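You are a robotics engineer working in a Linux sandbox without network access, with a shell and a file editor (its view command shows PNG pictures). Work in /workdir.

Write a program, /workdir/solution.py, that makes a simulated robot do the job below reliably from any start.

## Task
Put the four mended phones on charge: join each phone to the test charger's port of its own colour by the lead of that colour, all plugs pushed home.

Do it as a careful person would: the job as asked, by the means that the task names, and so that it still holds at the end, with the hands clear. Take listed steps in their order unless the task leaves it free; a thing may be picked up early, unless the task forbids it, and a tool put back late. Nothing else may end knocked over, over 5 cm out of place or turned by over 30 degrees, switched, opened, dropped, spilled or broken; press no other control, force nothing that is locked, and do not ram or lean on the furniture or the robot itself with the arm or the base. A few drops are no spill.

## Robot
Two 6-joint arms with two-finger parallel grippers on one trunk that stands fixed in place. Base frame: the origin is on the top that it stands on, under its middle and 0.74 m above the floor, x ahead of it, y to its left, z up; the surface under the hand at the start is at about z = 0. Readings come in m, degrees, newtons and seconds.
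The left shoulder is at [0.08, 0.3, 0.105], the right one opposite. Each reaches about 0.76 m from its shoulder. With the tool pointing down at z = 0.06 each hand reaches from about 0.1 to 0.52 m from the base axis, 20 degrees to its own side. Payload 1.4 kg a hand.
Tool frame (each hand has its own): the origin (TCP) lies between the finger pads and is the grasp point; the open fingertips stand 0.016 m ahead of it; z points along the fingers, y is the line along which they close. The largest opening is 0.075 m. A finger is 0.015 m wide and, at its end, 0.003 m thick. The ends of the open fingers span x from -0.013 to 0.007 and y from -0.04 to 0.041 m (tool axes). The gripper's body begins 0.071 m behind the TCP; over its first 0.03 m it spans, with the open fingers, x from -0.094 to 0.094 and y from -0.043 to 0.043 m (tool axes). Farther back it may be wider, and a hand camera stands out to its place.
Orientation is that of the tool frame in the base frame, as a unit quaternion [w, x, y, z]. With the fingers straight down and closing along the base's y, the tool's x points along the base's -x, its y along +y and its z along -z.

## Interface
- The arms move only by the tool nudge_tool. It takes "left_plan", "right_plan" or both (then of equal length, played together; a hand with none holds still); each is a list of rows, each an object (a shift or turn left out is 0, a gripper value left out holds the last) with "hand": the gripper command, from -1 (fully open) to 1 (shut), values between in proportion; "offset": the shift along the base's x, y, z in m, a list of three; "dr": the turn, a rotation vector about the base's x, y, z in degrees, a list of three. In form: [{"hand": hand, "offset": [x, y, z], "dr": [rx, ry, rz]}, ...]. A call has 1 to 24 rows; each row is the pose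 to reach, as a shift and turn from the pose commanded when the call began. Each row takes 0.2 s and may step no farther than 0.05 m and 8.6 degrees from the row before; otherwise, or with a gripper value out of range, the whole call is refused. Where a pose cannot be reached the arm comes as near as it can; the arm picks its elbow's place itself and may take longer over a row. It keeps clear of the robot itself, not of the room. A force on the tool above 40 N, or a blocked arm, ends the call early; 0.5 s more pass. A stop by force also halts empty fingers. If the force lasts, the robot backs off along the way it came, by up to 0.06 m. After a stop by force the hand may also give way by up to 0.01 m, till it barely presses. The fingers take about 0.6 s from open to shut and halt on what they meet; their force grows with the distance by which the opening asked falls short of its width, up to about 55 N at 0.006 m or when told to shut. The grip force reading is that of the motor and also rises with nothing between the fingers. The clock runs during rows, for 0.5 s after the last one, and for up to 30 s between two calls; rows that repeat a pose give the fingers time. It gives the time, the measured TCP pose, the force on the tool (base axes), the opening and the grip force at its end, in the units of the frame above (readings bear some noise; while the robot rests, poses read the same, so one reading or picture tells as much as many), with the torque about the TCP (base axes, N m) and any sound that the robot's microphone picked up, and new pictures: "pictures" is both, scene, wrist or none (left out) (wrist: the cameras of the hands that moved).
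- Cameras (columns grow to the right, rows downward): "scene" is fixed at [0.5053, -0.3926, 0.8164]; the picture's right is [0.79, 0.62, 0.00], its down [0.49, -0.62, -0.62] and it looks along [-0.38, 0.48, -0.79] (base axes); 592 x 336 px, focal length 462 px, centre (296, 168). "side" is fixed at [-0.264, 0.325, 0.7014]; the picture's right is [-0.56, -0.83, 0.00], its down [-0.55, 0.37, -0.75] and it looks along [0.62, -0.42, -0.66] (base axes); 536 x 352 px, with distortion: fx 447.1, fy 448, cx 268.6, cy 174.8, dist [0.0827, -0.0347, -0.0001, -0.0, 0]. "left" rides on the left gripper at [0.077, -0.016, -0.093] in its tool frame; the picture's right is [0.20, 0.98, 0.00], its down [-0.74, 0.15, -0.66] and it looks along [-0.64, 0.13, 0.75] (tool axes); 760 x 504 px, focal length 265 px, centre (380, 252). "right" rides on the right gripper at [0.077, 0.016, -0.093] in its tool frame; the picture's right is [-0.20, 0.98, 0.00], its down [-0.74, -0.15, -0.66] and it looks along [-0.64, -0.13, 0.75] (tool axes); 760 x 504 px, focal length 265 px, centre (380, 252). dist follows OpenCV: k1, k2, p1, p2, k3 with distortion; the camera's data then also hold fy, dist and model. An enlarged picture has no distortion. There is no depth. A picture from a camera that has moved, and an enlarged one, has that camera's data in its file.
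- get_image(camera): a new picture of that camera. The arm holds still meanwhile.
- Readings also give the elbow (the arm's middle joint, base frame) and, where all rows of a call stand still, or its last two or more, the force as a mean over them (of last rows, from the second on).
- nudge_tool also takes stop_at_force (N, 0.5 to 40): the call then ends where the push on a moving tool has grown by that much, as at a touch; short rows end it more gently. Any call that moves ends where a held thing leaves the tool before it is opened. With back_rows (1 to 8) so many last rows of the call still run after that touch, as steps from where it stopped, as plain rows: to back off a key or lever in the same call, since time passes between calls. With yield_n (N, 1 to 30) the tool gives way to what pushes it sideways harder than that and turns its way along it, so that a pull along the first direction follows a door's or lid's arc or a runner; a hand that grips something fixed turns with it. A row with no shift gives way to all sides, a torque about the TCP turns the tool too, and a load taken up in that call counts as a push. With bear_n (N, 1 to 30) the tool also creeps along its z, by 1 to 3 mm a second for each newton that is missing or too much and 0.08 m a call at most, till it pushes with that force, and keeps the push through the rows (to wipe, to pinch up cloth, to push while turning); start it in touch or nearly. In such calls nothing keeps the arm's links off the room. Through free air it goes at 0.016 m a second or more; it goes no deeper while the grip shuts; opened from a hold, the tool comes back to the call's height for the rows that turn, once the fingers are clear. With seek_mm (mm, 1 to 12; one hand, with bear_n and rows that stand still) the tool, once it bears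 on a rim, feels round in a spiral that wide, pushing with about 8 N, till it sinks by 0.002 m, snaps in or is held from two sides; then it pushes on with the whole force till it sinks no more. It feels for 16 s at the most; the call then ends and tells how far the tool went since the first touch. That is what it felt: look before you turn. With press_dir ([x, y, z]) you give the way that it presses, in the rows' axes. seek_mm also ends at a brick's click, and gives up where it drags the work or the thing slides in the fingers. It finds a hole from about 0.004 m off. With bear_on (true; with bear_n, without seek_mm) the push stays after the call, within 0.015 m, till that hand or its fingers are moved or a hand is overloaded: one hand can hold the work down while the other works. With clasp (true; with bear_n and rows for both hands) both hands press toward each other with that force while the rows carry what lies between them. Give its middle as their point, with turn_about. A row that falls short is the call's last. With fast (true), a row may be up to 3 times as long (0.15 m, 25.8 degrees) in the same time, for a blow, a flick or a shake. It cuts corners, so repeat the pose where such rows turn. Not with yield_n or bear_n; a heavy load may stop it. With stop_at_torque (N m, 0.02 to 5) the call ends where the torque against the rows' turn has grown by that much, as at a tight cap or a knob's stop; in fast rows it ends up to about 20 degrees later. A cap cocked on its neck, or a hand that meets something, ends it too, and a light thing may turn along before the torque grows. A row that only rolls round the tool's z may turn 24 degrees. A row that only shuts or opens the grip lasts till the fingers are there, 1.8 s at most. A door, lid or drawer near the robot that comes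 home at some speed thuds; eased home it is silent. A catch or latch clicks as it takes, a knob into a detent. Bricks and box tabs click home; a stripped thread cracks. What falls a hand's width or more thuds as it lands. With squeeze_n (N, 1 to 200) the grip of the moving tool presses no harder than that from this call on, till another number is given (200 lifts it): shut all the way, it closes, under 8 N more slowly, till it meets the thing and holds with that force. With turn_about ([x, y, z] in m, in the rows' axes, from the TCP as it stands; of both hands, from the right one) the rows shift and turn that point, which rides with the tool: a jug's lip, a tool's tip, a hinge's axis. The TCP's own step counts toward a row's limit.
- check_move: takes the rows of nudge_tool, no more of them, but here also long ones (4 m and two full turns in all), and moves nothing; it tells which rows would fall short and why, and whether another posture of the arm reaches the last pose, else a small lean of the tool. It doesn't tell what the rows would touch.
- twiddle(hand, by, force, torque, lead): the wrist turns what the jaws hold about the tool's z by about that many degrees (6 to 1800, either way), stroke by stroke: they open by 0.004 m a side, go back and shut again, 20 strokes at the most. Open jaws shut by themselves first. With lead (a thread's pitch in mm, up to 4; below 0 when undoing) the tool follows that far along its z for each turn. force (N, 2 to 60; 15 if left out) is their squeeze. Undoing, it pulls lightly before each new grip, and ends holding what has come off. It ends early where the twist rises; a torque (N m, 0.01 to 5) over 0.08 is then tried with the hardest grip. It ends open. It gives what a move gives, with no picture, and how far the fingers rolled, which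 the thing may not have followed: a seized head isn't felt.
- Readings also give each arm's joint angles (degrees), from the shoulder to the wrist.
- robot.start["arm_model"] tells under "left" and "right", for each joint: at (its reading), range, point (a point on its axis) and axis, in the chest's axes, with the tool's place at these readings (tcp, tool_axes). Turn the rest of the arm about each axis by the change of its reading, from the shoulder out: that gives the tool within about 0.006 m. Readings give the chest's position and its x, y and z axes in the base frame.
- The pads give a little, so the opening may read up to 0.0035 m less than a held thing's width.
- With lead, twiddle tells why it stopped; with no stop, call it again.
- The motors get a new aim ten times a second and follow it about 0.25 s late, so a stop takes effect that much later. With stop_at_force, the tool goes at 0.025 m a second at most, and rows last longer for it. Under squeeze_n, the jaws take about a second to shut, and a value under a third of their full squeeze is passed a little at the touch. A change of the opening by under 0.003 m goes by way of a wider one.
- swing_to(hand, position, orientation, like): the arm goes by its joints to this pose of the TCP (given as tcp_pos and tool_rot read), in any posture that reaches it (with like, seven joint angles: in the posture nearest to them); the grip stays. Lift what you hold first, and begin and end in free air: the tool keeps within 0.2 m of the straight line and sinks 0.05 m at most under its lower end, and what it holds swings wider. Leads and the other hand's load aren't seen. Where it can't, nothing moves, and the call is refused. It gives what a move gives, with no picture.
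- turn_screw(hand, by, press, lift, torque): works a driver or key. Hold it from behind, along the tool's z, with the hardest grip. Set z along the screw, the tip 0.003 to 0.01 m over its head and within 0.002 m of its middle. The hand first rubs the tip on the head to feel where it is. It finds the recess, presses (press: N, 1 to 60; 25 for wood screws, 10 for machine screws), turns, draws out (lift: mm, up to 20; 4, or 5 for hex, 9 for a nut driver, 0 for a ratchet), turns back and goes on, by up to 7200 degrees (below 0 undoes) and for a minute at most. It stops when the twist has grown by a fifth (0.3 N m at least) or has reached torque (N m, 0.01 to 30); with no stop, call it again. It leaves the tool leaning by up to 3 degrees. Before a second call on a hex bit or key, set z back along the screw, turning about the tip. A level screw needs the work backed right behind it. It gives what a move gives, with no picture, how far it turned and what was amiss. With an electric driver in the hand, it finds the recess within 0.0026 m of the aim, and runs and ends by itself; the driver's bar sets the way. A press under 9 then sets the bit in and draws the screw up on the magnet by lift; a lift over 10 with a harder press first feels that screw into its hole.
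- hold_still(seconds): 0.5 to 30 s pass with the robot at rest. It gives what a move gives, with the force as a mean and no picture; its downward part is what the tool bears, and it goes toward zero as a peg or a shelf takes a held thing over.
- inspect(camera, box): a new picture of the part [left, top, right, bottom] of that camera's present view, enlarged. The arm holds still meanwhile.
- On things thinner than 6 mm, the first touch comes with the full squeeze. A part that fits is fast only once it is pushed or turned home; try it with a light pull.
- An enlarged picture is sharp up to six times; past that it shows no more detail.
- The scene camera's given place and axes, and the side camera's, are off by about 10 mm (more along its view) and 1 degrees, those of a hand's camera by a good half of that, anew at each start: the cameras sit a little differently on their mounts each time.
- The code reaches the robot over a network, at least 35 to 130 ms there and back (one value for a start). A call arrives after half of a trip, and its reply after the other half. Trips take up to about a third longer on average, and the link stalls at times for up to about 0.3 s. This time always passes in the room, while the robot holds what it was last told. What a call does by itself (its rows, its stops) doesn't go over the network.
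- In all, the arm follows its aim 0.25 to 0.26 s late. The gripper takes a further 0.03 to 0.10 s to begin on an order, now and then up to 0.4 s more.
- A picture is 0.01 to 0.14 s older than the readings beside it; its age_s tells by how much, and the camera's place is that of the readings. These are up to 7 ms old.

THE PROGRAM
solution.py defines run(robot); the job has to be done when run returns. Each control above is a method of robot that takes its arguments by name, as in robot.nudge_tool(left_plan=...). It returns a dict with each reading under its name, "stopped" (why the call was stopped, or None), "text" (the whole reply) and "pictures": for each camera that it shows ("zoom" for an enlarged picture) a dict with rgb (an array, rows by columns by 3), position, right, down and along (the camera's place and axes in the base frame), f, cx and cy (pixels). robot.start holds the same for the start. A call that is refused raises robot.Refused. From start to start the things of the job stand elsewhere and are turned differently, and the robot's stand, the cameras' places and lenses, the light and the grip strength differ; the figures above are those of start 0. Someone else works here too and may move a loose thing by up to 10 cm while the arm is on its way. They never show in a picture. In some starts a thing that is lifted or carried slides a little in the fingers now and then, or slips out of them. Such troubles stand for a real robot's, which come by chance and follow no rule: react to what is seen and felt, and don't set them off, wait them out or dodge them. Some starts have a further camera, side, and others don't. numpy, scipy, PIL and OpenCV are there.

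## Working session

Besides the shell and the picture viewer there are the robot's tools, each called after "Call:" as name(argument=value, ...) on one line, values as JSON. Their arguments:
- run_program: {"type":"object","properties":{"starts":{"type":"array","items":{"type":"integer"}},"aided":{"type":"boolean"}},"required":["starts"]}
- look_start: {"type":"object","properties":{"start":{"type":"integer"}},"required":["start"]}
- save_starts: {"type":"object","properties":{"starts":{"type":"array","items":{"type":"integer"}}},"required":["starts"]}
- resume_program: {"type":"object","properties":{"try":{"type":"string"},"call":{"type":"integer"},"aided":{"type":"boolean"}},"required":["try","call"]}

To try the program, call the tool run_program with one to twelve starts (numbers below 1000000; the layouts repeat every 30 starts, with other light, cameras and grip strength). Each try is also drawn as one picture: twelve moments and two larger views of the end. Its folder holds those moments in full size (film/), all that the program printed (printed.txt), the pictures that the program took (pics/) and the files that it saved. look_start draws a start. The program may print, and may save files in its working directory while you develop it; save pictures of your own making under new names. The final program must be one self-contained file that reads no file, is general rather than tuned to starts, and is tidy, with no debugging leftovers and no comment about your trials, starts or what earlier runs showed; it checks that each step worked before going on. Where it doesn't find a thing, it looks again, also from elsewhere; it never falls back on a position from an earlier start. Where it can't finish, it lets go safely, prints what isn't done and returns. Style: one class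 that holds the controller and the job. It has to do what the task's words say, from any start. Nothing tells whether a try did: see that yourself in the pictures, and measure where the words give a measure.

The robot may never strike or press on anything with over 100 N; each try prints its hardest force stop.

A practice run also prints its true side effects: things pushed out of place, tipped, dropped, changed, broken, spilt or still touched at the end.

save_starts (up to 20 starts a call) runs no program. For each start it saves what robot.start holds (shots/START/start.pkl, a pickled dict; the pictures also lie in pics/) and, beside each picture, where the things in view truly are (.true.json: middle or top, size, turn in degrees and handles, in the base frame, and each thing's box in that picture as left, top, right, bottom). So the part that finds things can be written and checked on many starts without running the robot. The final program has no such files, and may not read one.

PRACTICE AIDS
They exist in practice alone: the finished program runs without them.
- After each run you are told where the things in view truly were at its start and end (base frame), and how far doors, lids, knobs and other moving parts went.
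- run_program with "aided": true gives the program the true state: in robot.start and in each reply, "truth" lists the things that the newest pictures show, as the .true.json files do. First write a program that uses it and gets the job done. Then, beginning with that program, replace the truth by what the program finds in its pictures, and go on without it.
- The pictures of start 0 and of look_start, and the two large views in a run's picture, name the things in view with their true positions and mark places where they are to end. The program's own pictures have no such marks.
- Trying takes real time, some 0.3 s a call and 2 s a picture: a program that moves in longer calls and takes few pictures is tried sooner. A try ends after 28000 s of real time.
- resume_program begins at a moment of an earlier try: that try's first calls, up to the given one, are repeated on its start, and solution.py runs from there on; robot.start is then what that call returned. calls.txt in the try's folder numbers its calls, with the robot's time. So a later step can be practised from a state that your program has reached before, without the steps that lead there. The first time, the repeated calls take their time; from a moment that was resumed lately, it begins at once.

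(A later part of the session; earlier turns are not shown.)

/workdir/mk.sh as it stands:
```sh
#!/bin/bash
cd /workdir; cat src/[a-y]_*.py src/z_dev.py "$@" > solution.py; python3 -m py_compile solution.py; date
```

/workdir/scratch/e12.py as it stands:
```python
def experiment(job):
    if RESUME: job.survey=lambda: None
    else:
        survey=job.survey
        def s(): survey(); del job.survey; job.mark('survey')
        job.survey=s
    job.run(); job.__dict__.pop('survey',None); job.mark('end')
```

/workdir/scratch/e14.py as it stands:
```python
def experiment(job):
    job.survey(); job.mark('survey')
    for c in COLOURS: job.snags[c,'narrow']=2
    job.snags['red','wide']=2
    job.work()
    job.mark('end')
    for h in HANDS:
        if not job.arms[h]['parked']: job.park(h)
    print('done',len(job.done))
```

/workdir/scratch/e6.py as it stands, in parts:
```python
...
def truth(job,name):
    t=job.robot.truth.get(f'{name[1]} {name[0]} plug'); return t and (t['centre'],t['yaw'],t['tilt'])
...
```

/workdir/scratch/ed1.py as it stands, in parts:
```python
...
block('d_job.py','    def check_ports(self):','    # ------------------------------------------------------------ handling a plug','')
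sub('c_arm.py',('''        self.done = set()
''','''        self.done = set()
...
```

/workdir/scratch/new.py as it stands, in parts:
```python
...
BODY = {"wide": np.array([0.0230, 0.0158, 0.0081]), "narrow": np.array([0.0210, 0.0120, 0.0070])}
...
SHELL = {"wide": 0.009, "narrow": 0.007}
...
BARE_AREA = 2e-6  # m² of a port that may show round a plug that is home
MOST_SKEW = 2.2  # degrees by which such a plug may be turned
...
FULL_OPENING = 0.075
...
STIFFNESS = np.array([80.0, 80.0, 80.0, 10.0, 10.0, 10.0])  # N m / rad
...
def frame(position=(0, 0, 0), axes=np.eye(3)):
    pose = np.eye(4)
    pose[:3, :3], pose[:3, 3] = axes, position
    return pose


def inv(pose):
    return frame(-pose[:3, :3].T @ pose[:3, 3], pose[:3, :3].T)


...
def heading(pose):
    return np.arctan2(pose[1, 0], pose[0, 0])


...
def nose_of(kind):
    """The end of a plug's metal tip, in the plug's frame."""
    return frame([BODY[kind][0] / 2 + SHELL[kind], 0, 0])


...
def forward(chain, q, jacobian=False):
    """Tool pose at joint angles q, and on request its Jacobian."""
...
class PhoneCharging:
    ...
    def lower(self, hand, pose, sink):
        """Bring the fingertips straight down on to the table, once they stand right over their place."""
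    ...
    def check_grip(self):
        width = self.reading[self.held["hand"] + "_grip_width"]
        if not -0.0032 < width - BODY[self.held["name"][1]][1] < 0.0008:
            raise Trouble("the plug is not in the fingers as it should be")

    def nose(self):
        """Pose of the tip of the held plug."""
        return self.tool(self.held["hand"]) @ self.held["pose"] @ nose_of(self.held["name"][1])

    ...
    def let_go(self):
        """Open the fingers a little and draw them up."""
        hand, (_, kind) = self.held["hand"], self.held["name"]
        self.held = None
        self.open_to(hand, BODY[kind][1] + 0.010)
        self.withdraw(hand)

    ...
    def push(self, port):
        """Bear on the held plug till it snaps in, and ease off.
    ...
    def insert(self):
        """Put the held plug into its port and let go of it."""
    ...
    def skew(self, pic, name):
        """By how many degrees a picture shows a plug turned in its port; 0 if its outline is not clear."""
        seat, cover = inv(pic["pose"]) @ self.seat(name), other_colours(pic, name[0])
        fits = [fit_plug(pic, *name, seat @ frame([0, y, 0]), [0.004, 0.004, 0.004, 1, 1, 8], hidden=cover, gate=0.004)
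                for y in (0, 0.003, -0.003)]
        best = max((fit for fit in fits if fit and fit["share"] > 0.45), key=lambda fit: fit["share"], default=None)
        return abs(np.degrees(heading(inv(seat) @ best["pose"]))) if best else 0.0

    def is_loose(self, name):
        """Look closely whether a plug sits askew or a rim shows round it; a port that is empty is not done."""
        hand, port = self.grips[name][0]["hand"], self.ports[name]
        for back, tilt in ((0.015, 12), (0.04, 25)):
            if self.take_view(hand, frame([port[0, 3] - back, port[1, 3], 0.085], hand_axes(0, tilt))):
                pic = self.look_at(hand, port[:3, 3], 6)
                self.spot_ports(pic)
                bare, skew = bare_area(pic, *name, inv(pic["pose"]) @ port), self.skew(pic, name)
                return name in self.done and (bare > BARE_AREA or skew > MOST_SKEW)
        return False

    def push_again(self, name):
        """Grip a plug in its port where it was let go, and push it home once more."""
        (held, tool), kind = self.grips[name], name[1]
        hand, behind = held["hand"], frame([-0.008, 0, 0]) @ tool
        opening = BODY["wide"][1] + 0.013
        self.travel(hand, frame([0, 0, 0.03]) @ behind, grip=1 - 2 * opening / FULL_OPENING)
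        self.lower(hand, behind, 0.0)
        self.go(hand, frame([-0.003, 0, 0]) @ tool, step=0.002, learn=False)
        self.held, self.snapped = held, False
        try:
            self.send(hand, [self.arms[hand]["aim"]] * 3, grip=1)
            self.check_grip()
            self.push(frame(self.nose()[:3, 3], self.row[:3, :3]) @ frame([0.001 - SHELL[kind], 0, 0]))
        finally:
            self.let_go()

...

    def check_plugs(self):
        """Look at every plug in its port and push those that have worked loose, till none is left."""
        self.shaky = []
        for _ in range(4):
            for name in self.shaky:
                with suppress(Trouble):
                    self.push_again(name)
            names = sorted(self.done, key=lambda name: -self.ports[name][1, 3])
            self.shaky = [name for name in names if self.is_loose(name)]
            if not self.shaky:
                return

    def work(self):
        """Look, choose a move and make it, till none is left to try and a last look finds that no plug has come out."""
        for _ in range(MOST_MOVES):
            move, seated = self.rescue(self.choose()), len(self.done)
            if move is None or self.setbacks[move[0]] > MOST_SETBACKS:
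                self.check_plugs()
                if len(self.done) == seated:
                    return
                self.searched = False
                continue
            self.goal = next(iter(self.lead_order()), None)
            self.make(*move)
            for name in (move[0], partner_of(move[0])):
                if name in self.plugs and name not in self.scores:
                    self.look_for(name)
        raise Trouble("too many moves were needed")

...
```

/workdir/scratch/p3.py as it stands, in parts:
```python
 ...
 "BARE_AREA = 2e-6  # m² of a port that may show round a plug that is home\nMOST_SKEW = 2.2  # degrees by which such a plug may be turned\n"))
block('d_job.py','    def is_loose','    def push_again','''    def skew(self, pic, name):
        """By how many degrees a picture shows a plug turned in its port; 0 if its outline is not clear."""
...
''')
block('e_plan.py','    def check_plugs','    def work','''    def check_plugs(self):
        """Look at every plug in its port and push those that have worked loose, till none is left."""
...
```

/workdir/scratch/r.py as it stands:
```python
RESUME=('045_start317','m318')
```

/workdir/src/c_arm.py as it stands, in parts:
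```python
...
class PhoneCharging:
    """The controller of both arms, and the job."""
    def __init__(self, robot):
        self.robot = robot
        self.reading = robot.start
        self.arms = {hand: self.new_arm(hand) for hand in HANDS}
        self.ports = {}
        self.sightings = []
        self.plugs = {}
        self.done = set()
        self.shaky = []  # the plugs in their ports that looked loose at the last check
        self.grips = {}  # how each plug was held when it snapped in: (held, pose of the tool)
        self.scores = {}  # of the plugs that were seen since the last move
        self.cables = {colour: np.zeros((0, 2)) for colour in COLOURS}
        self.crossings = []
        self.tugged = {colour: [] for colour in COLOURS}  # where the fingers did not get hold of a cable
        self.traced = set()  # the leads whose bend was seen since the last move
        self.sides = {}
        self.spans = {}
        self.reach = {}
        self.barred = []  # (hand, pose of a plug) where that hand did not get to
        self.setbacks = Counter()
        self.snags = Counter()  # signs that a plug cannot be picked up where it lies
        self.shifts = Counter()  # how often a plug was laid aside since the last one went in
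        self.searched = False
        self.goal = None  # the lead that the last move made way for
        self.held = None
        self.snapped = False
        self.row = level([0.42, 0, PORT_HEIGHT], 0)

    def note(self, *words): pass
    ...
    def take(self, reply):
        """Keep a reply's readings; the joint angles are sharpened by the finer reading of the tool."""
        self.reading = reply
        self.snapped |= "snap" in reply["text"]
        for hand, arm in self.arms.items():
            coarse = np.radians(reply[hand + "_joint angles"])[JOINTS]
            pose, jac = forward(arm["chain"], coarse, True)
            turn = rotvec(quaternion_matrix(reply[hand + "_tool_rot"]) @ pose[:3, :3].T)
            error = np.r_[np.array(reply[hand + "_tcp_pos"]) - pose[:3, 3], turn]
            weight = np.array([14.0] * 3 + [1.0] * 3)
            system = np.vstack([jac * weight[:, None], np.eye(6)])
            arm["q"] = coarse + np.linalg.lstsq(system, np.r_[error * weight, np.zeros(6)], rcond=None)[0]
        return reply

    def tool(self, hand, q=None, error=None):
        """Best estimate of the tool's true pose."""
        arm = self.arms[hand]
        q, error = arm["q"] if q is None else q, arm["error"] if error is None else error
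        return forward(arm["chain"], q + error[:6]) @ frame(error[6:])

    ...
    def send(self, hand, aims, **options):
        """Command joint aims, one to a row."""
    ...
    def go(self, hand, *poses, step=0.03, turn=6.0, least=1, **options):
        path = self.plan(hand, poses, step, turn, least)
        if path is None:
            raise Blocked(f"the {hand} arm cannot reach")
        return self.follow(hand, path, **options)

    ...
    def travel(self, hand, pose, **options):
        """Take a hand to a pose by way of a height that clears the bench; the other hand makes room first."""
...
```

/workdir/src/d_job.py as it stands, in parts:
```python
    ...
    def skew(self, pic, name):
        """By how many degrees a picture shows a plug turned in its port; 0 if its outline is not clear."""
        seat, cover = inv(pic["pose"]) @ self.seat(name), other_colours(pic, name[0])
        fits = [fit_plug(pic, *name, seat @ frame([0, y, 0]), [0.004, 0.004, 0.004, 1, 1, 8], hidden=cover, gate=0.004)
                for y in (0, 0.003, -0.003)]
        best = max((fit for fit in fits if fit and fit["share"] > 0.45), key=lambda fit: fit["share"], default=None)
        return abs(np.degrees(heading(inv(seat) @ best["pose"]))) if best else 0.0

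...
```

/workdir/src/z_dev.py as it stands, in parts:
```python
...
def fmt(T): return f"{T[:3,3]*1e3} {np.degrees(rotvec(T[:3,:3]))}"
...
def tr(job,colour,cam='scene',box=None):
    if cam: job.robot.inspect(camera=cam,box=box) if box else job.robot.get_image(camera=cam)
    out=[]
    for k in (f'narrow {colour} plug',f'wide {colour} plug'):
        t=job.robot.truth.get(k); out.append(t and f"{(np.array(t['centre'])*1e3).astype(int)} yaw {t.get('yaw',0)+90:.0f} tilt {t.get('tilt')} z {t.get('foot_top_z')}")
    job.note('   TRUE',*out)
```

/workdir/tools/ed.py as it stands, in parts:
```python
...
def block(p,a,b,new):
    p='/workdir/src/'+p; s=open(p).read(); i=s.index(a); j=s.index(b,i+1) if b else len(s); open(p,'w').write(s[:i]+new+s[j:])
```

View /workdir/scratch/a.png

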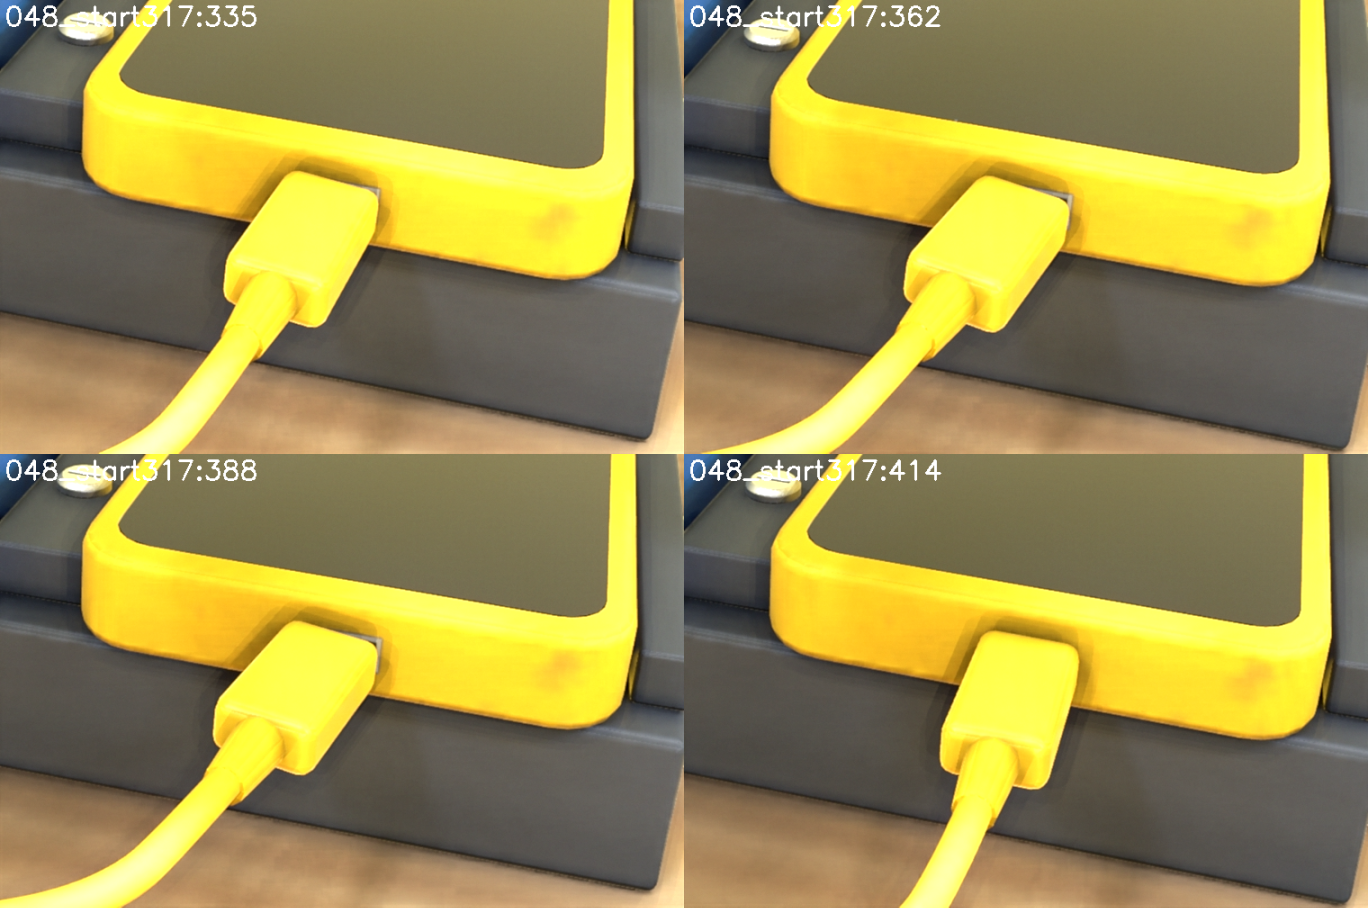

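```bash
cd /workdir; grep -h -A12 "MOVE [a-z]*P " runs/0[34]*/log.txt | grep "TRY" | grep -v "(0\.\|(1\." | cut -c1-80; cat > scratch/e13.py <<'E'
def regrip(job,name):
    (held, tool), kind = job.grips[name], name[1]
    hand, behind = held["hand"], frame([-0.008, 0, 0]) @ tool
    job.travel(hand, frame([0, 0, 0.03]) @ behind, grip=1 - 2 * (BODY["wide"][1] + 0.013) / FULL_OPENING)
    job.lower(hand, behind, 0.0)
    job.go(hand, frame([-0.003, 0, 0]) @ tool, step=0.002, learn=False)
    job.held, job.snapped = held, False
    job.send(hand, [job.arms[hand]["aim"]] * 3, grip=1)
    job.check_grip()
    return hand, frame(job.nose()[:3, 3], job.row[:3, :3]) @ frame([0.001 - SHELL[kind], 0, 0])
def ph(job,c):
    t=job.robot.truth.get(c+' phone'); job.note('   PHONE',t and t['centre'])
def experiment(job):
    for name in (('yellow','narrow'),('blue','narrow'),('red','wide')):
        job.note('NAME',name); hand,port=regrip(job,name); start=job.tool(hand); tr(job,name[0],'left'); ph(job,name[0])
        for d in (0.003,0.005,0.008):
            job.snapped=False
            job.go(hand, frame([-d,0,0])@start, step=0.001, learn=False)
            job.note(' back',d,fmt(inv(port)@job.nose()),job.reading[hand+'_ft_force']); tr(job,name[0],'left'); ph(job,name[0])
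            job.push(port); tr(job,name[0],'left'); job.note(' SNAP',job.snapped)
            if job.snapped: break
        job.let_go(); job.is_loose(name); tr(job,name[0],'left'); ph(job,name[0])
E
./mk.sh scratch/e13.py scratch/r.py
```

```text
[676|339] TRY right ('blue', 'wide') False
[690|358] TRY left ('red', 'wide') True
[736|384] TRY left ('red', 'wide') False
[1148|572] TRY left ('red', 'wide') False
[1167|582] TRY left ('green', 'wide') False
[1213|608] TRY left ('red', 'wide') False
[1257|642] TRY left ('green', 'wide') False
[1486|751] TRY right ('yellow', 'wide') False
[679|344] TRY left ('yellow', 'narrow') False
[726|370] TRY left ('yellow', 'narrow') False
[773|396] TRY left ('yellow', 'narrow') False
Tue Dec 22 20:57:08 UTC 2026
```

Call:
resume_program(try="045_start317", call=318, aided=true)

```text
start 317: the program ran to its end; ended at 771 s after 90 calls; force stops 0; side effects: none; picture: runs/049_start317/film.png
truly, at the start (base frame, m): green lead middle [0.226, 0.071, 0.002]; wide green plug middle [0.32, 0.063, 0.004], turned -117.0 degrees; narrow green plug middle [0.287, -0.001, 0.004], turned -117.0 degrees; red lead middle [0.202, 0.29, 0.004]; wide red plug middle [0.293, 0.267, 0.005], turned -80.0 degrees; narrow red plug middle [0.282, 0.339, 0.004], turned -82.0 degrees; blue lead middle [0.248, -0.123, 0.002]; wide blue plug middle [0.316, -0.057, 0.004], turned -68.0 degrees; narrow blue plug middle [0.342, -0.124, 0.004], turned -68.0 degrees; yellow lead middle [0.228, 0.238, 0.002]; wide yellow plug middle [0.279, 0.158, 0.004], turned -125.0 degrees; narrow yellow plug middle [0.32, 0.217, 0.004], turned -125.0 degrees; green phone middle [0.459, 0.325, 0.031], turned -90.0 degrees; logic board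 middle [0.365, -0.315, 0.015], turned -86.0 degrees; large camera middle [0.365, -0.259, 0.016], turned -86.0 degrees; red phone middle [0.459, 0.237, 0.031], turned -90.0 degrees
truly, at the end (base frame, m): green lead middle [0.31, 0.237, 0.025]; wide green plug middle [0.373, 0.128, 0.031], turned -90.0 degrees; narrow green plug middle [0.373, 0.325, 0.031], turned -90.0 degrees; red lead middle [0.289, 0.203, 0.016]; wide red plug middle [0.373, 0.164, 0.031], turned -90.0 degrees; narrow red plug middle [0.373, 0.237, 0.031], turned -90.0 degrees; blue lead middle [0.287, 0.021, 0.02]; wide blue plug middle [0.373, 0.056, 0.031], turned -90.0 degrees; narrow blue plug middle [0.373, -0.017, 0.031], turned -90.0 degrees; yellow lead middle [0.311, -0.008, 0.023]; wide yellow plug middle [0.373, 0.092, 0.031], turned -90.0 degrees; narrow yellow plug middle [0.373, -0.105, 0.031], turned -90.0 degrees; logic board middle [0.365, -0.315, 0.015], turned -86.0 degrees; large camera middle [0.365, -0.259, 0.016], turned -86.0 degrees; red phone middle [0.459, 0.237, 0.031], turned -90.0 degrees; earpiece middle [0.365, -0.371, 0.015], turned -89.0 degrees
```

```bash
cd /workdir; cut -c1-190 runs/049_start317/log.txt | grep -v "hover\|landed\|width"
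```

```text
/workdir/runs/049_start317
[632|318] NAME ('yellow', 'narrow')
[645|326]    TRUE [ 372 -104   31] yaw -1 tilt 90 z [0.027, 0.034] [373  92  31] yaw 0 tilt 90 z [0.027, 0.035]
[645|326]    PHONE [0.459, -0.105, 0.031]
[647|327]  back 0.003 [ 4.24 -1.68  0.93] [-0.34 -0.06 -0.11] [3.9, -5.3, 3.0]
[647|328]    TRUE [ 372 -104   31] yaw -1 tilt 90 z [0.027, 0.034] [373  92  31] yaw 0 tilt 90 z [0.027, 0.035]
[647|328]    PHONE [0.459, -0.105, 0.031]
[651|329]   press 13.0 [12.31  1.23  0.68] [-0.06 -0.64  0.5 ] []
[652|330]   press 17.0 [13.72  1.95  0.64] [ 0.06 -0.79  0.55] []
[654|331]   rest [ 7.85 -0.95  0.38] [-0.12 -0.12 -0.24]
[654|332]    TRUE [ 373 -105   31] yaw -1 tilt 90 z [0.027, 0.034] [373  92  31] yaw 0 tilt 90 z [0.027, 0.035]
[654|332]  SNAP False
[657|333]  back 0.005 [ 4.75 -3.23  0.8 ] [-0.66 -0.4  -0.23] [4.9, -7.7, 4.0]
[657|334]    TRUE [ 373 -105   31] yaw 0 tilt 90 z [0.027, 0.034] [373  92  31] yaw 0 tilt 90 z [0.027, 0.035]
[657|334]    PHONE [0.459, -0.105, 0.031]
[660|335]   press 13.0 [12.25  1.09  0.51] [-0.16 -0.78  0.48] []
[662|336]   press 17.0 [13.58  1.65  0.77] [-0.09 -0.95  0.61] []
[663|337]   rest [ 7.87 -1.35  0.9 ] [-0.29 -0.3  -0.23]
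[663|338]    TRUE [ 373 -105   31] yaw -1 tilt 90 z [0.027, 0.034] [373  92  31] yaw 0 tilt 90 z [0.027, 0.035]
[663|338]  SNAP False
[666|339]  back 0.008 [ 4.71 -3.66  0.9 ] [-0.9  -0.76 -0.03] [6.7, -8.4, 4.7]
[666|340]    TRUE [ 373 -106   31] yaw 0 tilt 91 z [0.027, 0.034] [373  92  31] yaw 0 tilt 90 z [0.027, 0.035]
[666|340]    PHONE [0.459, -0.105, 0.031]
[670|341]   press 13.0 [11.9   0.89  0.39] [ 0.08 -0.9   0.35] []
[672|342]   press 17.0 [13.49  1.59  0.93] [ 0.26 -0.93  0.54] []
[673|343]   rest [ 7.71 -1.1   0.68] [ 0.14 -0.3  -0.26]
[673|344]    TRUE [ 373 -105   31] yaw 0 tilt 90 z [0.027, 0.034] [373  92  31] yaw 0 tilt 90 z [0.027, 0.035]
[673|344]  SNAP False
[678|348] BARE ('yellow', 'narrow') 0.0 True 1.0
[678|349]    TRUE [ 373 -105   31] yaw 0 tilt 90 z [0.027, 0.035] [373  92  31] yaw 0 tilt 90 z [0.027, 0.035]
[678|349]    PHONE [0.459, -0.105, 0.031]
[678|349] NAME ('blue', 'narrow')
[690|356]    TRUE [373 -16  31] yaw -1 tilt 91 z [0.027, 0.035] [373  56  31] yaw 0 tilt 90 z [0.027, 0.035]
[690|356]    PHONE [0.459, -0.017, 0.031]
[692|357]  back 0.003 [ 4.63 -1.7   0.96] [-0.52 -0.49 -0.87] [5.1, -6.2, 3.4]
[692|358]    TRUE [373 -16  31] yaw -1 tilt 91 z [0.027, 0.035] [373  56  31] yaw 0 tilt 90 z [0.027, 0.035]
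[692|358]    PHONE [0.459, -0.017, 0.031]
[696|359]   press 13.0 [10.26  1.15  1.15] [-0.34 -0.7   0.6 ] []
[698|360]   press 17.0 [11.48  1.6   1.3 ] [-0.26 -0.83  0.89] []
[699|361]   rest [ 6.24 -0.93  0.59] [-0.33 -0.13 -0.09]
[699|362]    TRUE [373 -17  31] yaw 0 tilt 90 z [0.027, 0.035] [373  56  31] yaw 0 tilt 90 z [0.027, 0.035]
[699|362]  SNAP False
[702|363]  back 0.005 [ 4.51 -2.38  0.88] [-0.57 -0.88 -0.62] [5.4, -6.2, 2.4]
[702|364]    TRUE [373 -17  31] yaw 0 tilt 91 z [0.027, 0.035] [373  56  31] yaw 0 tilt 90 z [0.027, 0.035]
[702|364]    PHONE [0.459, -0.017, 0.031]
[705|365]   press 13.0 [10.14  1.11  0.68] [ 0.14 -0.85  0.21] []
[707|366]   press 17.0 [11.46  1.57  1.4 ] [ 0.17 -0.97  0.3 ] []
[708|367]   rest [ 6.16 -0.61  0.72] [ 0.18 -0.35 -0.58]
[708|368]    TRUE [373 -17  31] yaw -1 tilt 91 z [0.027, 0.035] [373  56  31] yaw 0 tilt 90 z [0.027, 0.035]
[708|368]  SNAP False
[711|369]  back 0.008 [ 4.01 -2.73  0.97] [-0.79 -0.89 -0.37] [6.6, -6.0, 2.7]
[711|370]    TRUE [373 -17  31] yaw 0 tilt 91 z [0.027, 0.035] [373  56  31] yaw 0 tilt 90 z [0.027, 0.035]
[711|370]    PHONE [0.459, -0.017, 0.031]
[715|371]   press 13.0 [10.13  1.06  1.07] [ 0.1  -0.86  0.3 ] []
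[716|372]   press 17.0 [11.62  1.68  1.02] [ 0.2  -0.97  0.36] []
[718|373]   rest [ 6.34 -0.98  1.02] [ 0.1  -0.4  -0.49]
[718|374]    TRUE [373 -17  31] yaw 0 tilt 91 z [0.027, 0.035] [373  56  31] yaw 0 tilt 90 z [0.027, 0.035]
[718|374]  SNAP False
[724|378] BARE ('blue', 'narrow') 0.0 True 0.4
[724|379]    TRUE [373 -17  31] yaw 0 tilt 90 z [0.027, 0.034] [373  56  31] yaw 0 tilt 90 z [0.027, 0.035]
[724|379]    PHONE [0.459, -0.017, 0.031]
[724|379] NAME ('red', 'wide')
[735|385]    TRUE [373 237  31] yaw 0 tilt 91 z [0.027, 0.035] [373 164  31] yaw 1 tilt 90 z [0.027, 0.035]
[735|385]    PHONE [0.459, 0.237, 0.031]
[737|386]  back 0.003 [ 7.   -1.42  0.43] [-0.23 -0.21 -0.66] [7.4, -2.2, 0.2]
[737|387]    TRUE [373 237  31] yaw 0 tilt 91 z [0.027, 0.035] [373 164  31] yaw 1 tilt 90 z [0.027, 0.035]
[737|387]    PHONE [0.459, 0.237, 0.031]
[740|388]   press 13.0 [11.46  0.97  1.21] [-0.07 -0.33  0.27] []
[742|389]   press 17.0 [12.54  0.99  2.  ] [-0.05 -0.57  0.42] []
[744|390]   rest [ 7.93 -0.37  0.49] [ 0.06  0.26 -0.42]
[744|391]    TRUE [373 237  31] yaw 0 tilt 91 z [0.027, 0.035] [373 164  31] yaw 1 tilt 90 z [0.027, 0.035]
[744|391]  SNAP False
[747|392]  back 0.005 [ 6.98 -1.76  0.52] [-0.41 -0.24 -0.65] [6.8, -1.7, 0.8]
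[747|393]    TRUE [373 237  31] yaw 0 tilt 91 z [0.027, 0.035] [373 164  31] yaw 1 tilt 91 z [0.026, 0.035]
[747|393]    PHONE [0.459, 0.237, 0.031]
[750|394]   press 13.0 [11.42  1.01  1.28] [-0.1  -0.53  0.32] []
[752|395]   press 17.0 [12.44  1.32  1.98] [-0.07 -0.62  0.39] []
[754|396]   rest [ 7.74 -0.55  0.41] [ 0.06  0.2  -0.44]
[754|397]    TRUE [373 237  31] yaw 0 tilt 91 z [0.027, 0.035] [373 164  31] yaw 0 tilt 90 z [0.027, 0.035]
[754|397]  SNAP False
[757|398]  back 0.008 [ 6.89 -1.98  0.36] [-0.59 -0.62 -0.59] [7.1, -1.9, -0.5]
[757|399]    TRUE [373 237  31] yaw 0 tilt 91 z [0.027, 0.035] [373 164  31] yaw 0 tilt 91 z [0.026, 0.035]
[757|399]    PHONE [0.459, 0.237, 0.031]
[760|400]   press 13.0 [11.36  1.08  1.39] [-0.07 -0.64  0.27] []
[762|401]   press 17.0 [12.63  1.27  1.75] [-0.12 -0.7   0.49] []
[764|402]   rest [ 7.9  -0.11  0.43] [ 0.06  0.08 -0.3 ]
[764|403]    TRUE [373 237  31] yaw 0 tilt 91 z [0.027, 0.035] [373 164  31] yaw 0 tilt 90 z [0.027, 0.035]
[764|403]  SNAP False
[770|407] BARE ('red', 'wide') 0.0 True 0.0
[770|408]    TRUE [373 237  31] yaw 0 tilt 91 z [0.027, 0.035] [373 164  31] yaw 0 tilt 90 z [0.027, 0.035]
[770|408]    PHONE [0.459, 0.237, 0.031]
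```

```bash
cd /workdir; grep -h HEARD runs/*/log.txt | cut -d']' -f2 | sort | uniq -c; python3 - <<'E'
s=open('scratch/e13.py').read().split('def experiment')[0]
s+='''def experiment(job):
    for name in (('yellow','narrow'),('green','narrow')):
        job.note('NAME',name); hand,port=regrip(job,name); arm=job.arms[hand]; tr(job,name[0],'left')
        pose,jac=forward(arm["chain"],arm["q"],True)
        lever=pose[:3,:3]@(job.held["pose"]@nose_of(name[1]))[:3,3]
        per_newton=jac.T@np.r_[port[:3,0],np.cross(lever,port[:3,0])]/STIFFNESS
        base=arm["q"]+np.where(per_newton<0,arm["edges"][1],arm["edges"][0])
        for F in (0,1.5,3,5,7,9,12,15,18,22):
            goal=base-F*per_newton
            job.send(hand,[arm["aim"]+(goal-arm["aim"])*s for s in (0.3,0.6,1,1)])
            x=(inv(port)@job.nose())[0,3]
            job.note(' pull',F,fmt(inv(port)@job.nose())[:22],job.reading[hand+'_ft_force']); tr(job,name[0],'left'); ph(job,name[0])
            if x<-0.002: break
        job.done.discard(name)
        try: job.insert()
        except Trouble as t: job.note('TROUBLE',t); job.let_go()
        job.is_loose(name); tr(job,name[0],'left'); ph(job,name[0])
'''
open('scratch/e14.py','w').write(s)
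E
./mk.sh scratch/e14.py scratch/r.py
```

```text
      4  HEARD heard: pop
    500  HEARD heard: snap
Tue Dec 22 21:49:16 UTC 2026
```

Call:
resume_program(try="045_start317", call=318, aided=true)

```text
start 317: the program ran to its end; ended at 704 s after 61 calls; force stops 0; side effects: none; picture: runs/050_start317/film.png
truly, at the start (base frame, m): green lead middle [0.226, 0.071, 0.002]; wide green plug middle [0.32, 0.063, 0.004], turned -117.0 degrees; narrow green plug middle [0.287, -0.001, 0.004], turned -117.0 degrees; red lead middle [0.202, 0.29, 0.004]; wide red plug middle [0.293, 0.267, 0.005], turned -80.0 degrees; narrow red plug middle [0.282, 0.339, 0.004], turned -82.0 degrees; blue lead middle [0.248, -0.123, 0.002]; wide blue plug middle [0.316, -0.057, 0.004], turned -68.0 degrees; narrow blue plug middle [0.342, -0.124, 0.004], turned -68.0 degrees; yellow lead middle [0.228, 0.238, 0.002]; wide yellow plug middle [0.279, 0.158, 0.004], turned -125.0 degrees; narrow yellow plug middle [0.32, 0.217, 0.004], turned -125.0 degrees; green phone middle [0.459, 0.325, 0.031], turned -90.0 degrees; logic board middle [0.365, -0.315, 0.015], turned -86.0 degrees; large camera middle [0.365, -0.259, 0.016], turned -86.0 degrees; red phone middle [0.459, 0.237, 0.031], turned -90.0 degrees
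truly, at the end (base frame, m): green lead middle [0.288, 0.233, 0.021]; wide green plug middle [0.373, 0.128, 0.031], turned -90.0 degrees; narrow green plug middle [0.311, 0.322, 0.032], turned -85.0 degrees; red lead middle [0.288, 0.201, 0.016]; wide red plug middle [0.373, 0.164, 0.031], turned -90.0 degrees; narrow red plug middle [0.373, 0.237, 0.031], turned -90.0 degrees; blue lead middle [0.287, 0.024, 0.021]; wide blue plug middle [0.373, 0.056, 0.031], turned -90.0 degrees; narrow blue plug middle [0.373, -0.017, 0.031], turned -90.0 degrees; yellow lead middle [0.297, -0.005, 0.023]; wide yellow plug middle [0.373, 0.092, 0.031], turned -90.0 degrees; narrow yellow plug middle [0.339, -0.104, 0.03], turned -91.0 degrees; green phone middle [0.4, 0.325, 0.031], turned -90.0 degrees; logic board middle [0.365, -0.315, 0.015], turned -86.0 degrees; large camera middle [0.365, -0.259, 0.016], turned -86.0 degrees; earpiece middle [0.365, -0.371, 0.015], turned -89.0 degrees
```

```bash
cd /workdir; cut -c1-110 runs/050_start317/log.txt | grep -v "hover\|landed\|width\|gate\|nose" | sed 's/tilt.*//' | awk '/PHONE/{if($0~last)next; last=$3 $4} {print}' | grep -v "PHONE \[0.459" | head -90
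```

```text
/workdir/runs/050_start317
[632|318] NAME ('yellow', 'narrow')
[644|325]    TRUE [ 372 -104   31] yaw -1 
[645|326]  pull 0 [ 3.43 -1.58 -0.25] [- [-1.2, 1.5, 2.2]
[645|327]    TRUE [ 372 -104   31] yaw -1 
[647|328]  pull 1.5 [ 2.18 -2.41 -0.33] [- [1.9, -3.0, 3.6]
[647|329]    TRUE [ 372 -104   31] yaw -1 
[648|330]  pull 3 [ 1.26 -2.55 -0.65] [- [0.7, 2.0, 2.3]
[648|331]    TRUE [ 372 -104   31] yaw -1 
[650|332]  pull 5 [-0.06 -2.35 -0.68] [  [4.1, -1.6, 3.3]
[650|333]    TRUE [ 372 -104   31] yaw -1 
[651|334]  pull 7 [-1.79 -2.19 -0.64] [  [5.0, 0.1, 4.8]
[651|335]    TRUE [ 371 -104   31] yaw -1 
[653|336]  pull 9 [-35.46  -2.73  -4.24] [2.6, -3.0, 3.6]
[653|337]    TRUE [ 334 -103   28] yaw -4 
[655|339]   port 2 None
[658|341]   port 2 None
[661|343]   port None None
[661|343] TROUBLE the port cannot be seen
[666|347] BARE ('yellow', 'narrow') 0.0 False 0.0
[666|348]    TRUE [ 339 -104   30] yaw -1 
[666|348] NAME ('green', 'narrow')
[679|354]    TRUE [373 325  31] yaw 0 
[681|355]  pull 0 [ 5.57  2.63 -0.31] [0 [0.9, -0.6, 2.6]
[681|356]    TRUE [373 325  31] yaw 0 
[682|357]  pull 1.5 [ 5.13  2.14 -0.53] [  [2.4, 1.1, 4.0]
[682|358]    TRUE [373 325  31] yaw 0 
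[684|359]  pull 3 [ 4.51  2.57 -1.08] [0 [3.6, -1.3, 3.7]
[684|360]    TRUE [373 325  31] yaw 0 
[685|361]  pull 5 [ 2.43  2.57 -1.73] [  [1.8, -0.9, 3.5]
[685|362]    TRUE [373 325  31] yaw 0 
[687|363]  pull 7 [ 1.77  2.47 -2.15] [  [4.5, -0.2, 5.4]
[687|364]    TRUE [373 325  31] yaw 0 
[688|365]  pull 9 [ 0.84  2.66 -2.41] [  [5.9, 0.1, 5.9]
[688|366]    TRUE [373 325  31] yaw 0 
[690|367]  pull 12 [-63.59   1.01 -22.3 ] [-2.5, -0.9, 7.5]
[690|368]    TRUE [299 323  11] yaw 0 
[693|370]   port None None
[696|372]   port None None
[698|374]   port None None
[698|374] TROUBLE the port cannot be seen
[704|378] BARE ('green', 'narrow') 0.0 False 0.0
[704|379]    TRUE [311 322  32] yaw 5 
```

```bash
cd /workdir; grep "heard: pop" runs/*/log.txt | grep HEARD | cut -c1-100; for f in $(grep -l "HEARD heard: pop" runs/*/log.txt); do echo == $f; grep "HEARD\|BARE.* [1-9][0-9.]* \(True\|False\)\|MOVE [a-z]*P" $f | cut -d']' -f1,2 | cut -c1-50 | sed 's/HEARD heard://; s/\[[0-9]*|//' | tr '\n' ';' | cut -c1-700; echo; done; for f in runs/04[0345]_*/log.txt; do echo -n "$(grep -c 'HEARD.*snap' $f)-$(grep -c 'HEARD.*pop' $f) "; done
```

```text
runs/040_start174/log.txt:[554|281] HEARD heard: pop
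runs/040_start174/log.txt:[607|313] HEARD heard: pop
runs/042_start190/log.txt:[674|354] HEARD heard: pop
runs/044_start275/log.txt:[731|377] HEARD heard: pop
== runs/040_start174/log.txt
281]  pop;313]  pop;338] BARE ('red', 'wide') 35.9 True;343] BARE ('yellow', 'wide') 105.4 False;345] BARE ('blue', 'wide') 1.3 True;349] MOVE leftP ('red', 'wide') [411.87  65.4;357]  snap;366] BARE ('red', 'wide') 6.1 True;375] MOVE leftP ('red', 'wide') [411.87  65.4;

== runs/042_start190/log.txt
179]  snap;204]  snap;259]  snap;312]  snap;354]  pop;482]  snap;

== runs/044_start275/log.txt
98]  snap;123]  snap;149]  snap;172]  snap;338]  snap;377]  pop;390]  snap;532]  snap;613]  snap;624] BARE ('green', 'wide') 14.0 True;626] BARE ('yellow', 'wide') 108.6 False;633] MOVE leftP ('green', 'wide') [417.07  3;722]  snap;737] BARE ('yellow', 'wide') 9.3 True;743] MOVE rightP ('yellow', 'wide') [418.03 ;

1-2 8-0 8-0 4-0 7-0 8-0 8-0 8-0 8-0 8-0 8-0 8-0 7-0 8-0 8-0 9-1 8-0 8-0 8-0 8-0 8-0 8-0 8-0 8-0 8-0 
```

```bash
cd /workdir; grep -n "self.take(" src/*.py | cut -c1-150; cat > scratch/p4.py <<'E'
import sys; sys.path.insert(0,'tools'); from ed import *
sub('c_arm.py',('''        self.snapped |= "snap" in reply["text"]
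''','''        sounds = reply["text"].partition("heard:")[2].partition("\\n")[0]
        self.snapped |= "snap" in sounds
        self.latched += sounds.count("snap") - sounds.count("pop")
'''),
("        self.snapped = False\n","        self.snapped = False\n        self.latched = 0  # plugs heard to snap in, less those heard to pop out\n"),
("        self.shaky = []  # the plugs in their ports that looked loose at the last check\n","        self.shaky = {}  # the plugs that looked loose in their ports at the last check, and their skew\n"))
sub('d_job.py',("return abs(np.degrees(heading(inv(seat) @ best[\"pose\"]))) if best","return np.degrees(heading(inv(seat) @ best[\"pose\"])) if best"),
('''    def is_loose(self, name):
        """Look closely whether a plug sits askew or a rim shows round it; a port that is empty is not done."""
''','''    def check_seat(self, name):
        """Look closely at a plug: it is shaky if it sits askew or a rim shows round it, and not done if it is out."""
'''),
('''                return name in self.done and (bare > BARE_AREA or skew > MOST_SKEW)
        return False
''','''                if name in self.done and (bare > BARE_AREA or abs(skew) > MOST_SKEW):
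                    self.shaky[name] = skew
                return
'''),
('''    def push_again(self, name):
        """Grip a plug in its port where it was let go, and push it home once more."""
''','''    def push_again(self, name, skew=0.0):
        """Grip a plug in its port where it was let go, and push it home once more, leaning against its skew."""
'''),
('''            self.push(frame(self.nose()[:3, 3], self.row[:3, :3]) @ frame([0.001 - SHELL[kind], 0, 0]))
''','''            offset = [0.001 - SHELL[kind], np.clip(skew / 5000, -0.0015, 0.0015), 0]
            self.push(frame(self.nose()[:3, 3], self.row[:3, :3]) @ frame(offset))
'''))
block('e_plan.py','    def check_plugs','    def work','''    def check_plugs(self):
        """Look at every plug in its port and push those that have worked loose, till none is left.

        If one was heard to pop out and none shows it, they are pushed in turn till it snaps in again.
        """
        for last in (False, False, False, True):
            self.shaky = {}
            for name in sorted(self.done, key=lambda name: -self.ports[name][1, 3]):
                self.check_seat(name)
            if last or not self.shaky:
                break
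            for name, skew in self.shaky.items():
                with suppress(Trouble):
                    self.push_again(name, skew)
        for name in sorted(self.done):
            if self.latched < len(self.done):
                with suppress(Trouble):
                    self.push_again(name)

''')
E
python3 scratch/p4.py; python3 fin.py scratch/new.py; cat > scratch/r2.py <<'E'
RESUME=('045_start317','m318')
PhoneCharging.latched=8
E
./mk.sh scratch/e12.py scratch/r2.py; sed -n '/    def look(self/,/    def look_at/p' src/c_arm.py
```

```text
src/c_arm.py:152:                reply = self.take(self.robot.nudge_tool(**{hand + "_plan": rows}, **options))
1882 lines
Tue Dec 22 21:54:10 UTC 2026
    def look(self, hand, point=None, zoom=1.0):
        """A picture from a hand's camera; with a point (camera frame), an enlarged one around it."""
        arm = self.arms[hand]
        if point is None:
            pic = dict(self.robot.get_image(camera=hand)["pictures"][hand])
        else:
            size = arm["lens"]["size"]
            corner = np.clip(project(arm["lens"], point) - size / zoom / 2, 0, size - size / zoom)
            box = [int(round(value)) for value in np.r_[corner, corner + size / zoom]]
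            pic = dict(self.robot.inspect(camera=hand, box=box)["pictures"]["zoom"])
        q = inverse(arm["chain"], self.read_camera(pic) @ inv(arm["read_mount"]), arm["q"])
        pic.update(hand=hand, q=arm["q"] if q is None else q)
        pic["pose"] = self.camera(hand, pic["q"])
        return pic

    def camera(self, hand, q=None, error=None):
        return self.tool(hand, q, error) @ self.arms[hand]["mount"]

    def look_at(self, hand, place, zoom):
```

Call:
resume_program(try="045_start317", call=318)

```text
start 317: the program ran to its end; ended at 759 s after 71 calls; force stops 0; side effects: none; picture: runs/051_start317/film.png
truly, at the start (base frame, m): green lead middle [0.226, 0.071, 0.002]; wide green plug middle [0.32, 0.063, 0.004], turned -117.0 degrees; narrow green plug middle [0.287, -0.001, 0.004], turned -117.0 degrees; red lead middle [0.202, 0.29, 0.004]; wide red plug middle [0.293, 0.267, 0.005], turned -80.0 degrees; narrow red plug middle [0.282, 0.339, 0.004], turned -82.0 degrees; blue lead middle [0.248, -0.123, 0.002]; wide blue plug middle [0.316, -0.057, 0.004], turned -68.0 degrees; narrow blue plug middle [0.342, -0.124, 0.004], turned -68.0 degrees; yellow lead middle [0.228, 0.238, 0.002]; wide yellow plug middle [0.279, 0.158, 0.004], turned -125.0 degrees; narrow yellow plug middle [0.32, 0.217, 0.004], turned -125.0 degrees; green phone middle [0.459, 0.325, 0.031], turned -90.0 degrees; logic board middle [0.365, -0.315, 0.015], turned -86.0 degrees; large camera middle [0.365, -0.259, 0.016], turned -86.0 degrees; red phone middle [0.459, 0.237, 0.031], turned -90.0 degrees
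truly, at the end (base frame, m): green lead middle [0.31, 0.237, 0.024]; wide green plug middle [0.373, 0.128, 0.031], turned -90.0 degrees; narrow green plug middle [0.373, 0.325, 0.031], turned -90.0 degrees; red lead middle [0.289, 0.203, 0.016]; wide red plug middle [0.373, 0.164, 0.031], turned -90.0 degrees; narrow red plug middle [0.373, 0.237, 0.031], turned -90.0 degrees; blue lead middle [0.287, 0.021, 0.02]; wide blue plug middle [0.373, 0.056, 0.031], turned -90.0 degrees; narrow blue plug middle [0.373, -0.017, 0.031], turned -90.0 degrees; yellow lead middle [0.311, -0.009, 0.023]; wide yellow plug middle [0.373, 0.092, 0.031], turned -90.0 degrees; narrow yellow plug middle [0.373, -0.106, 0.031], turned -90.0 degrees; logic board middle [0.365, -0.315, 0.015], turned -86.0 degrees; large camera middle [0.365, -0.259, 0.016], turned -86.0 degrees; green phone middle [0.459, 0.325, 0.031], turned -90.0 degrees; earpiece middle [0.365, -0.371, 0.015], turned -89.0 degrees
All four phones are on charge.
```

```bash
cd /workdir; cut -c1-110 runs/051_start317/log.txt | grep -v "hover\|landed\|width" | grep -v "BARE.* 0.0 True -\?0\." | head -40
```

```text
/workdir/runs/051_start317
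[659|335] BARE ('yellow', 'narrow') 2.4 True -7.9
[659|335] MOVE leftP ('yellow', 'narrow') [ 361.09 -103.81   31.36] [ 0.    0.   -0.51]
[675|342]   press 13.0 [11.64  3.03  0.58] [ 0.23 -0.42  0.49] []
[676|343]   press 17.0 [13.28  3.84  0.86] [ 0.46 -0.55  0.51] []
[678|344]   rest [7.48 1.17 0.62] [ 0.39  0.09 -0.32]
[678|344] TRY left ('yellow', 'narrow') False
[708|362] BARE ('yellow', 'narrow') 6.2 True -14.7
[708|362] MOVE leftP ('yellow', 'narrow') [ 361.09 -103.81   31.36] [ 0.    0.   -0.51]
[721|368]   press 13.0 [12.11  3.71  0.05] [ 0.19 -0.58  0.52] []
[722|369]   press 17.0 [13.68  4.32  0.41] [ 0.38 -0.64  0.69] []
[724|370]   rest [8.   1.66 0.37] [ 0.26 -0.02 -0.13]
[724|370] TRY left ('yellow', 'narrow') False
[759|389] MARK end 389
```

```bash
cd /workdir; cat > scratch/p5.py <<'E'
import sys; sys.path.insert(0,'tools'); from ed import *
sub('c_arm.py',("        self.shaky = {}  # the plugs that looked loose in their ports at the last check, and their skew\n","        self.shaky = []  # the plugs that looked loose in their ports at the last check\n"))
sub('d_job.py',("return np.degrees(heading(inv(seat) @ best[\"pose\"])) if best","return abs(np.degrees(heading(inv(seat) @ best[\"pose\"]))) if best"),
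('''    def check_seat(self, name):
        """Look closely at a plug: it is shaky if it sits askew or a rim shows round it, and not done if it is out."""
''','''    def is_loose(self, name):
        """Look closely whether a plug sits askew or a rim shows round it; a port that is empty is not done."""
'''),
('''                if name in self.done and (bare > BARE_AREA or abs(skew) > MOST_SKEW):
                    self.shaky[name] = skew
                return
''','''                return name in self.done and (bare > BARE_AREA or skew > MOST_SKEW)
        return False
'''),
('''    def push_again(self, name, skew=0.0):
        """Grip a plug in its port where it was let go, and push it home once more, leaning against its skew."""
''','''    def push_again(self, name):
        """Grip a plug in its port where it was let go, and push it home once more."""
'''),
('''            offset = [0.001 - SHELL[kind], np.clip(skew / 5000, -0.0015, 0.0015), 0]
            self.push(frame(self.nose()[:3, 3], self.row[:3, :3]) @ frame(offset))
''','''            self.push(frame(self.nose()[:3, 3], self.row[:3, :3]) @ frame([0.001 - SHELL[kind], 0, 0]))
'''))
block('e_plan.py','    def check_plugs','    def work','''    def check_plugs(self):
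        """Look at every plug in its port and push those that have worked loose, till none is left.

        If one was heard to pop out and none shows it, they are pushed in turn till it snaps in again.
        """
        self.shaky = []
        for _ in range(7):
            for name in self.shaky:
                with suppress(Trouble):
                    self.push_again(name)
            names = sorted(self.done, key=lambda name: -self.ports[name][1, 3])
            self.shaky = [name for name in names if self.is_loose(name)]
            if not self.shaky:
                break
        for name in sorted(self.done):
            if self.latched < len(self.done):
                with suppress(Trouble):
                    self.push_again(name)

''')
E
python3 scratch/p5.py; python3 fin.py; python3 -m py_compile solution.py; cp solution.py scratch/final_c.py; rm -rf scratch/old/src_052; cp -r src scratch/old/src_052; sed -n '/^    def send/,/^    def look(/p' src/c_arm.py | head -190
```

```text
1880 lines
    def send(self, hand, aims, **options):
        """Command joint aims, one to a row."""
        arm = self.arms[hand]
        grip = options.pop("grip", None)
        steps, last = [], arm["aim"]
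        for aim in aims:
            distance, angle = gap(forward(arm["chain"], aim), forward(arm["chain"], last))
            count = int(max(1, np.ceil(distance / 0.045), np.ceil(angle / 7.5)))
            steps += [last + (aim - last) * (k + 1) / count for k in range(count)]
            last = aim
        for first in range(0, len(steps), 24):
            origin, rows = forward(arm["chain"], arm["aim"]), []
            for aim in steps[first:first + 24]:
                pose = forward(arm["chain"], aim)
                rows.append({"offset": (pose[:3, 3] - origin[:3, 3]).tolist(),
                             "dr": np.degrees(rotvec(pose[:3, :3] @ origin[:3, :3].T)).tolist()})
                if grip is not None:
                    rows[-1]["hand"] = float(grip)
            try:
                reply = self.take(self.robot.nudge_tool(**{hand + "_plan": rows}, **options))
            except self.robot.Refused as refusal:
                raise Trouble(f"a move of the {hand} arm was refused: {refusal}") from None
            arm["aim"] = aim
            if reply["stopped"] or "out of reach" in reply["text"]:
                self.note("SEND", reply["stopped"], reply["text"])
                arm["aim"] = arm["q"].copy()
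                raise Blocked(f"the {hand} arm did not get through its move")
        return reply

    def follow(self, hand, path, learn=True, loads=None, **options):
        """Lead the joints along a path. Each aim runs ahead of its joint by its friction, and by loads if given."""
        arm = self.arms[hand]
        loads = np.zeros((len(path), 6)) if loads is None else loads
        middle, half = arm["edges"].mean(0), (arm["edges"][1] - arm["edges"][0]) / 2
        start, lead = arm["q"], arm["aim"] - arm["q"]
        marks = [start] + list(path)
        aims, way = [], np.zeros(6)
        for k in range(len(path)):
            ahead = marks[min(k + 3, len(path))] - marks[k]
            way = np.clip(way + ahead / np.radians(0.06), -1, 1) if k == 0 or len(path) - k > 2 else way
            if k == 0:
                aims += [start + lead + (middle + half * way - lead) * share for share in (0.5, 0.85)]
            aims.append(path[k] + middle + half * way + loads[k])
        reply = self.send(hand, aims + [aims[-1]], **options)
        if learn:
            miss = np.clip(path[-1] - arm["q"], -0.01, 0.01) * (np.abs(way) == 1)
            arm["edges"] += miss * np.array([np.where(way < 0, 0.5, 0.15), np.where(way > 0, 0.5, 0.15)])
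        return reply

    def plan(self, hand, poses, step=0.03, turn=6.0, least=1):
        """Joint path along straight lines through true tool poses, or None. High up it skirts the trunk."""
        marks, last, path = [], self.tool(hand), [self.arms[hand]["q"]]
        for pose in poses:
            distance, angle = gap(last, pose)
            count = int(max(least, np.ceil(distance / step - 1e-6), np.ceil(angle / turn - 1e-3)))
            marks += [between(last, pose, (k + 1) / count) for k in range(count)]
            last = pose
        for mark in marks:
            free = mark is not marks[-1] and mark[2, 3] > CARRY_HEIGHT - 0.005
            tries = (self.solve(hand, frame([ahead, 0, 0]) @ mark, path[-1], margin=1.5)
                     for ahead in np.arange(0, 0.08 if free else 0.001, 0.005))
            path.append(next((q for q in tries if q is not None), None))
            if path[-1] is None:
                return None
        return path[1:]

    def go(self, hand, *poses, step=0.03, turn=6.0, least=1, **options):
        path = self.plan(hand, poses, step, turn, least)
        if path is None:
            raise Blocked(f"the {hand} arm cannot reach")
        return self.follow(hand, path, **options)

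    def withdraw(self, hand, height=TRAVEL_HEIGHT):
        """Lift a low hand, close to the ports also away from them; at the end of its reach, from the shoulder."""
        arm, tool = self.arms[hand], self.tool(hand)
        if tool[2, 3] > height - 0.012:
            return
        back = frame([-np.interp(self.depth(tool), [0.05, 0.1], [0.008, 0]), 0, 0]) @ tool
        path = self.plan(hand, [raised(back, min(height, tool[2, 3] + 0.02)), raised(back, height)], step=0.01)
        if path is None:
            step = np.eye(6)[1] * (height - tool[2, 3]) / forward(arm["chain"], arm["q"], True)[1][2, 1]
            step[2] = -0.1 * (arm["q"][1] < 0)
            path = [arm["q"] + step * share for share in (0.2, 0.4, 0.7, 1.0)]
        self.follow(hand, path, learn=False)

    def travel(self, hand, pose, **options):
        """Take a hand to a pose by way of a height that clears the bench; the other hand makes room first."""
        arm, other = self.arms[hand], HANDS[hand == "left"]
        if not self.arms[other]["parked"]:
            self.park(other)
        arm["parked"] = False
        self.withdraw(hand)
        up, over = raised(self.tool(hand), TRAVEL_HEIGHT), raised(pose, TRAVEL_HEIGHT)
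        end = self.solve(hand, over, self.seed(hand, over))
        if self.plan(hand, [up, over]) is None and end is not None:
            path = (self.plan(hand, [up]) or [arm["q"]])
            self.follow(hand, path + list(np.linspace(path[-1], end, 12)[1:]), **options)
            up = over
        return self.go(hand, up, over, pose, **options)

    def open_to(self, hand, width):
        arm = self.arms[hand]
        return self.send(hand, [arm["aim"]] * 3, grip=1 - 2 * width / FULL_OPENING)

    # ------------------------------------------------------------ the cameras

    def look(self, hand, point=None, zoom=1.0):
```

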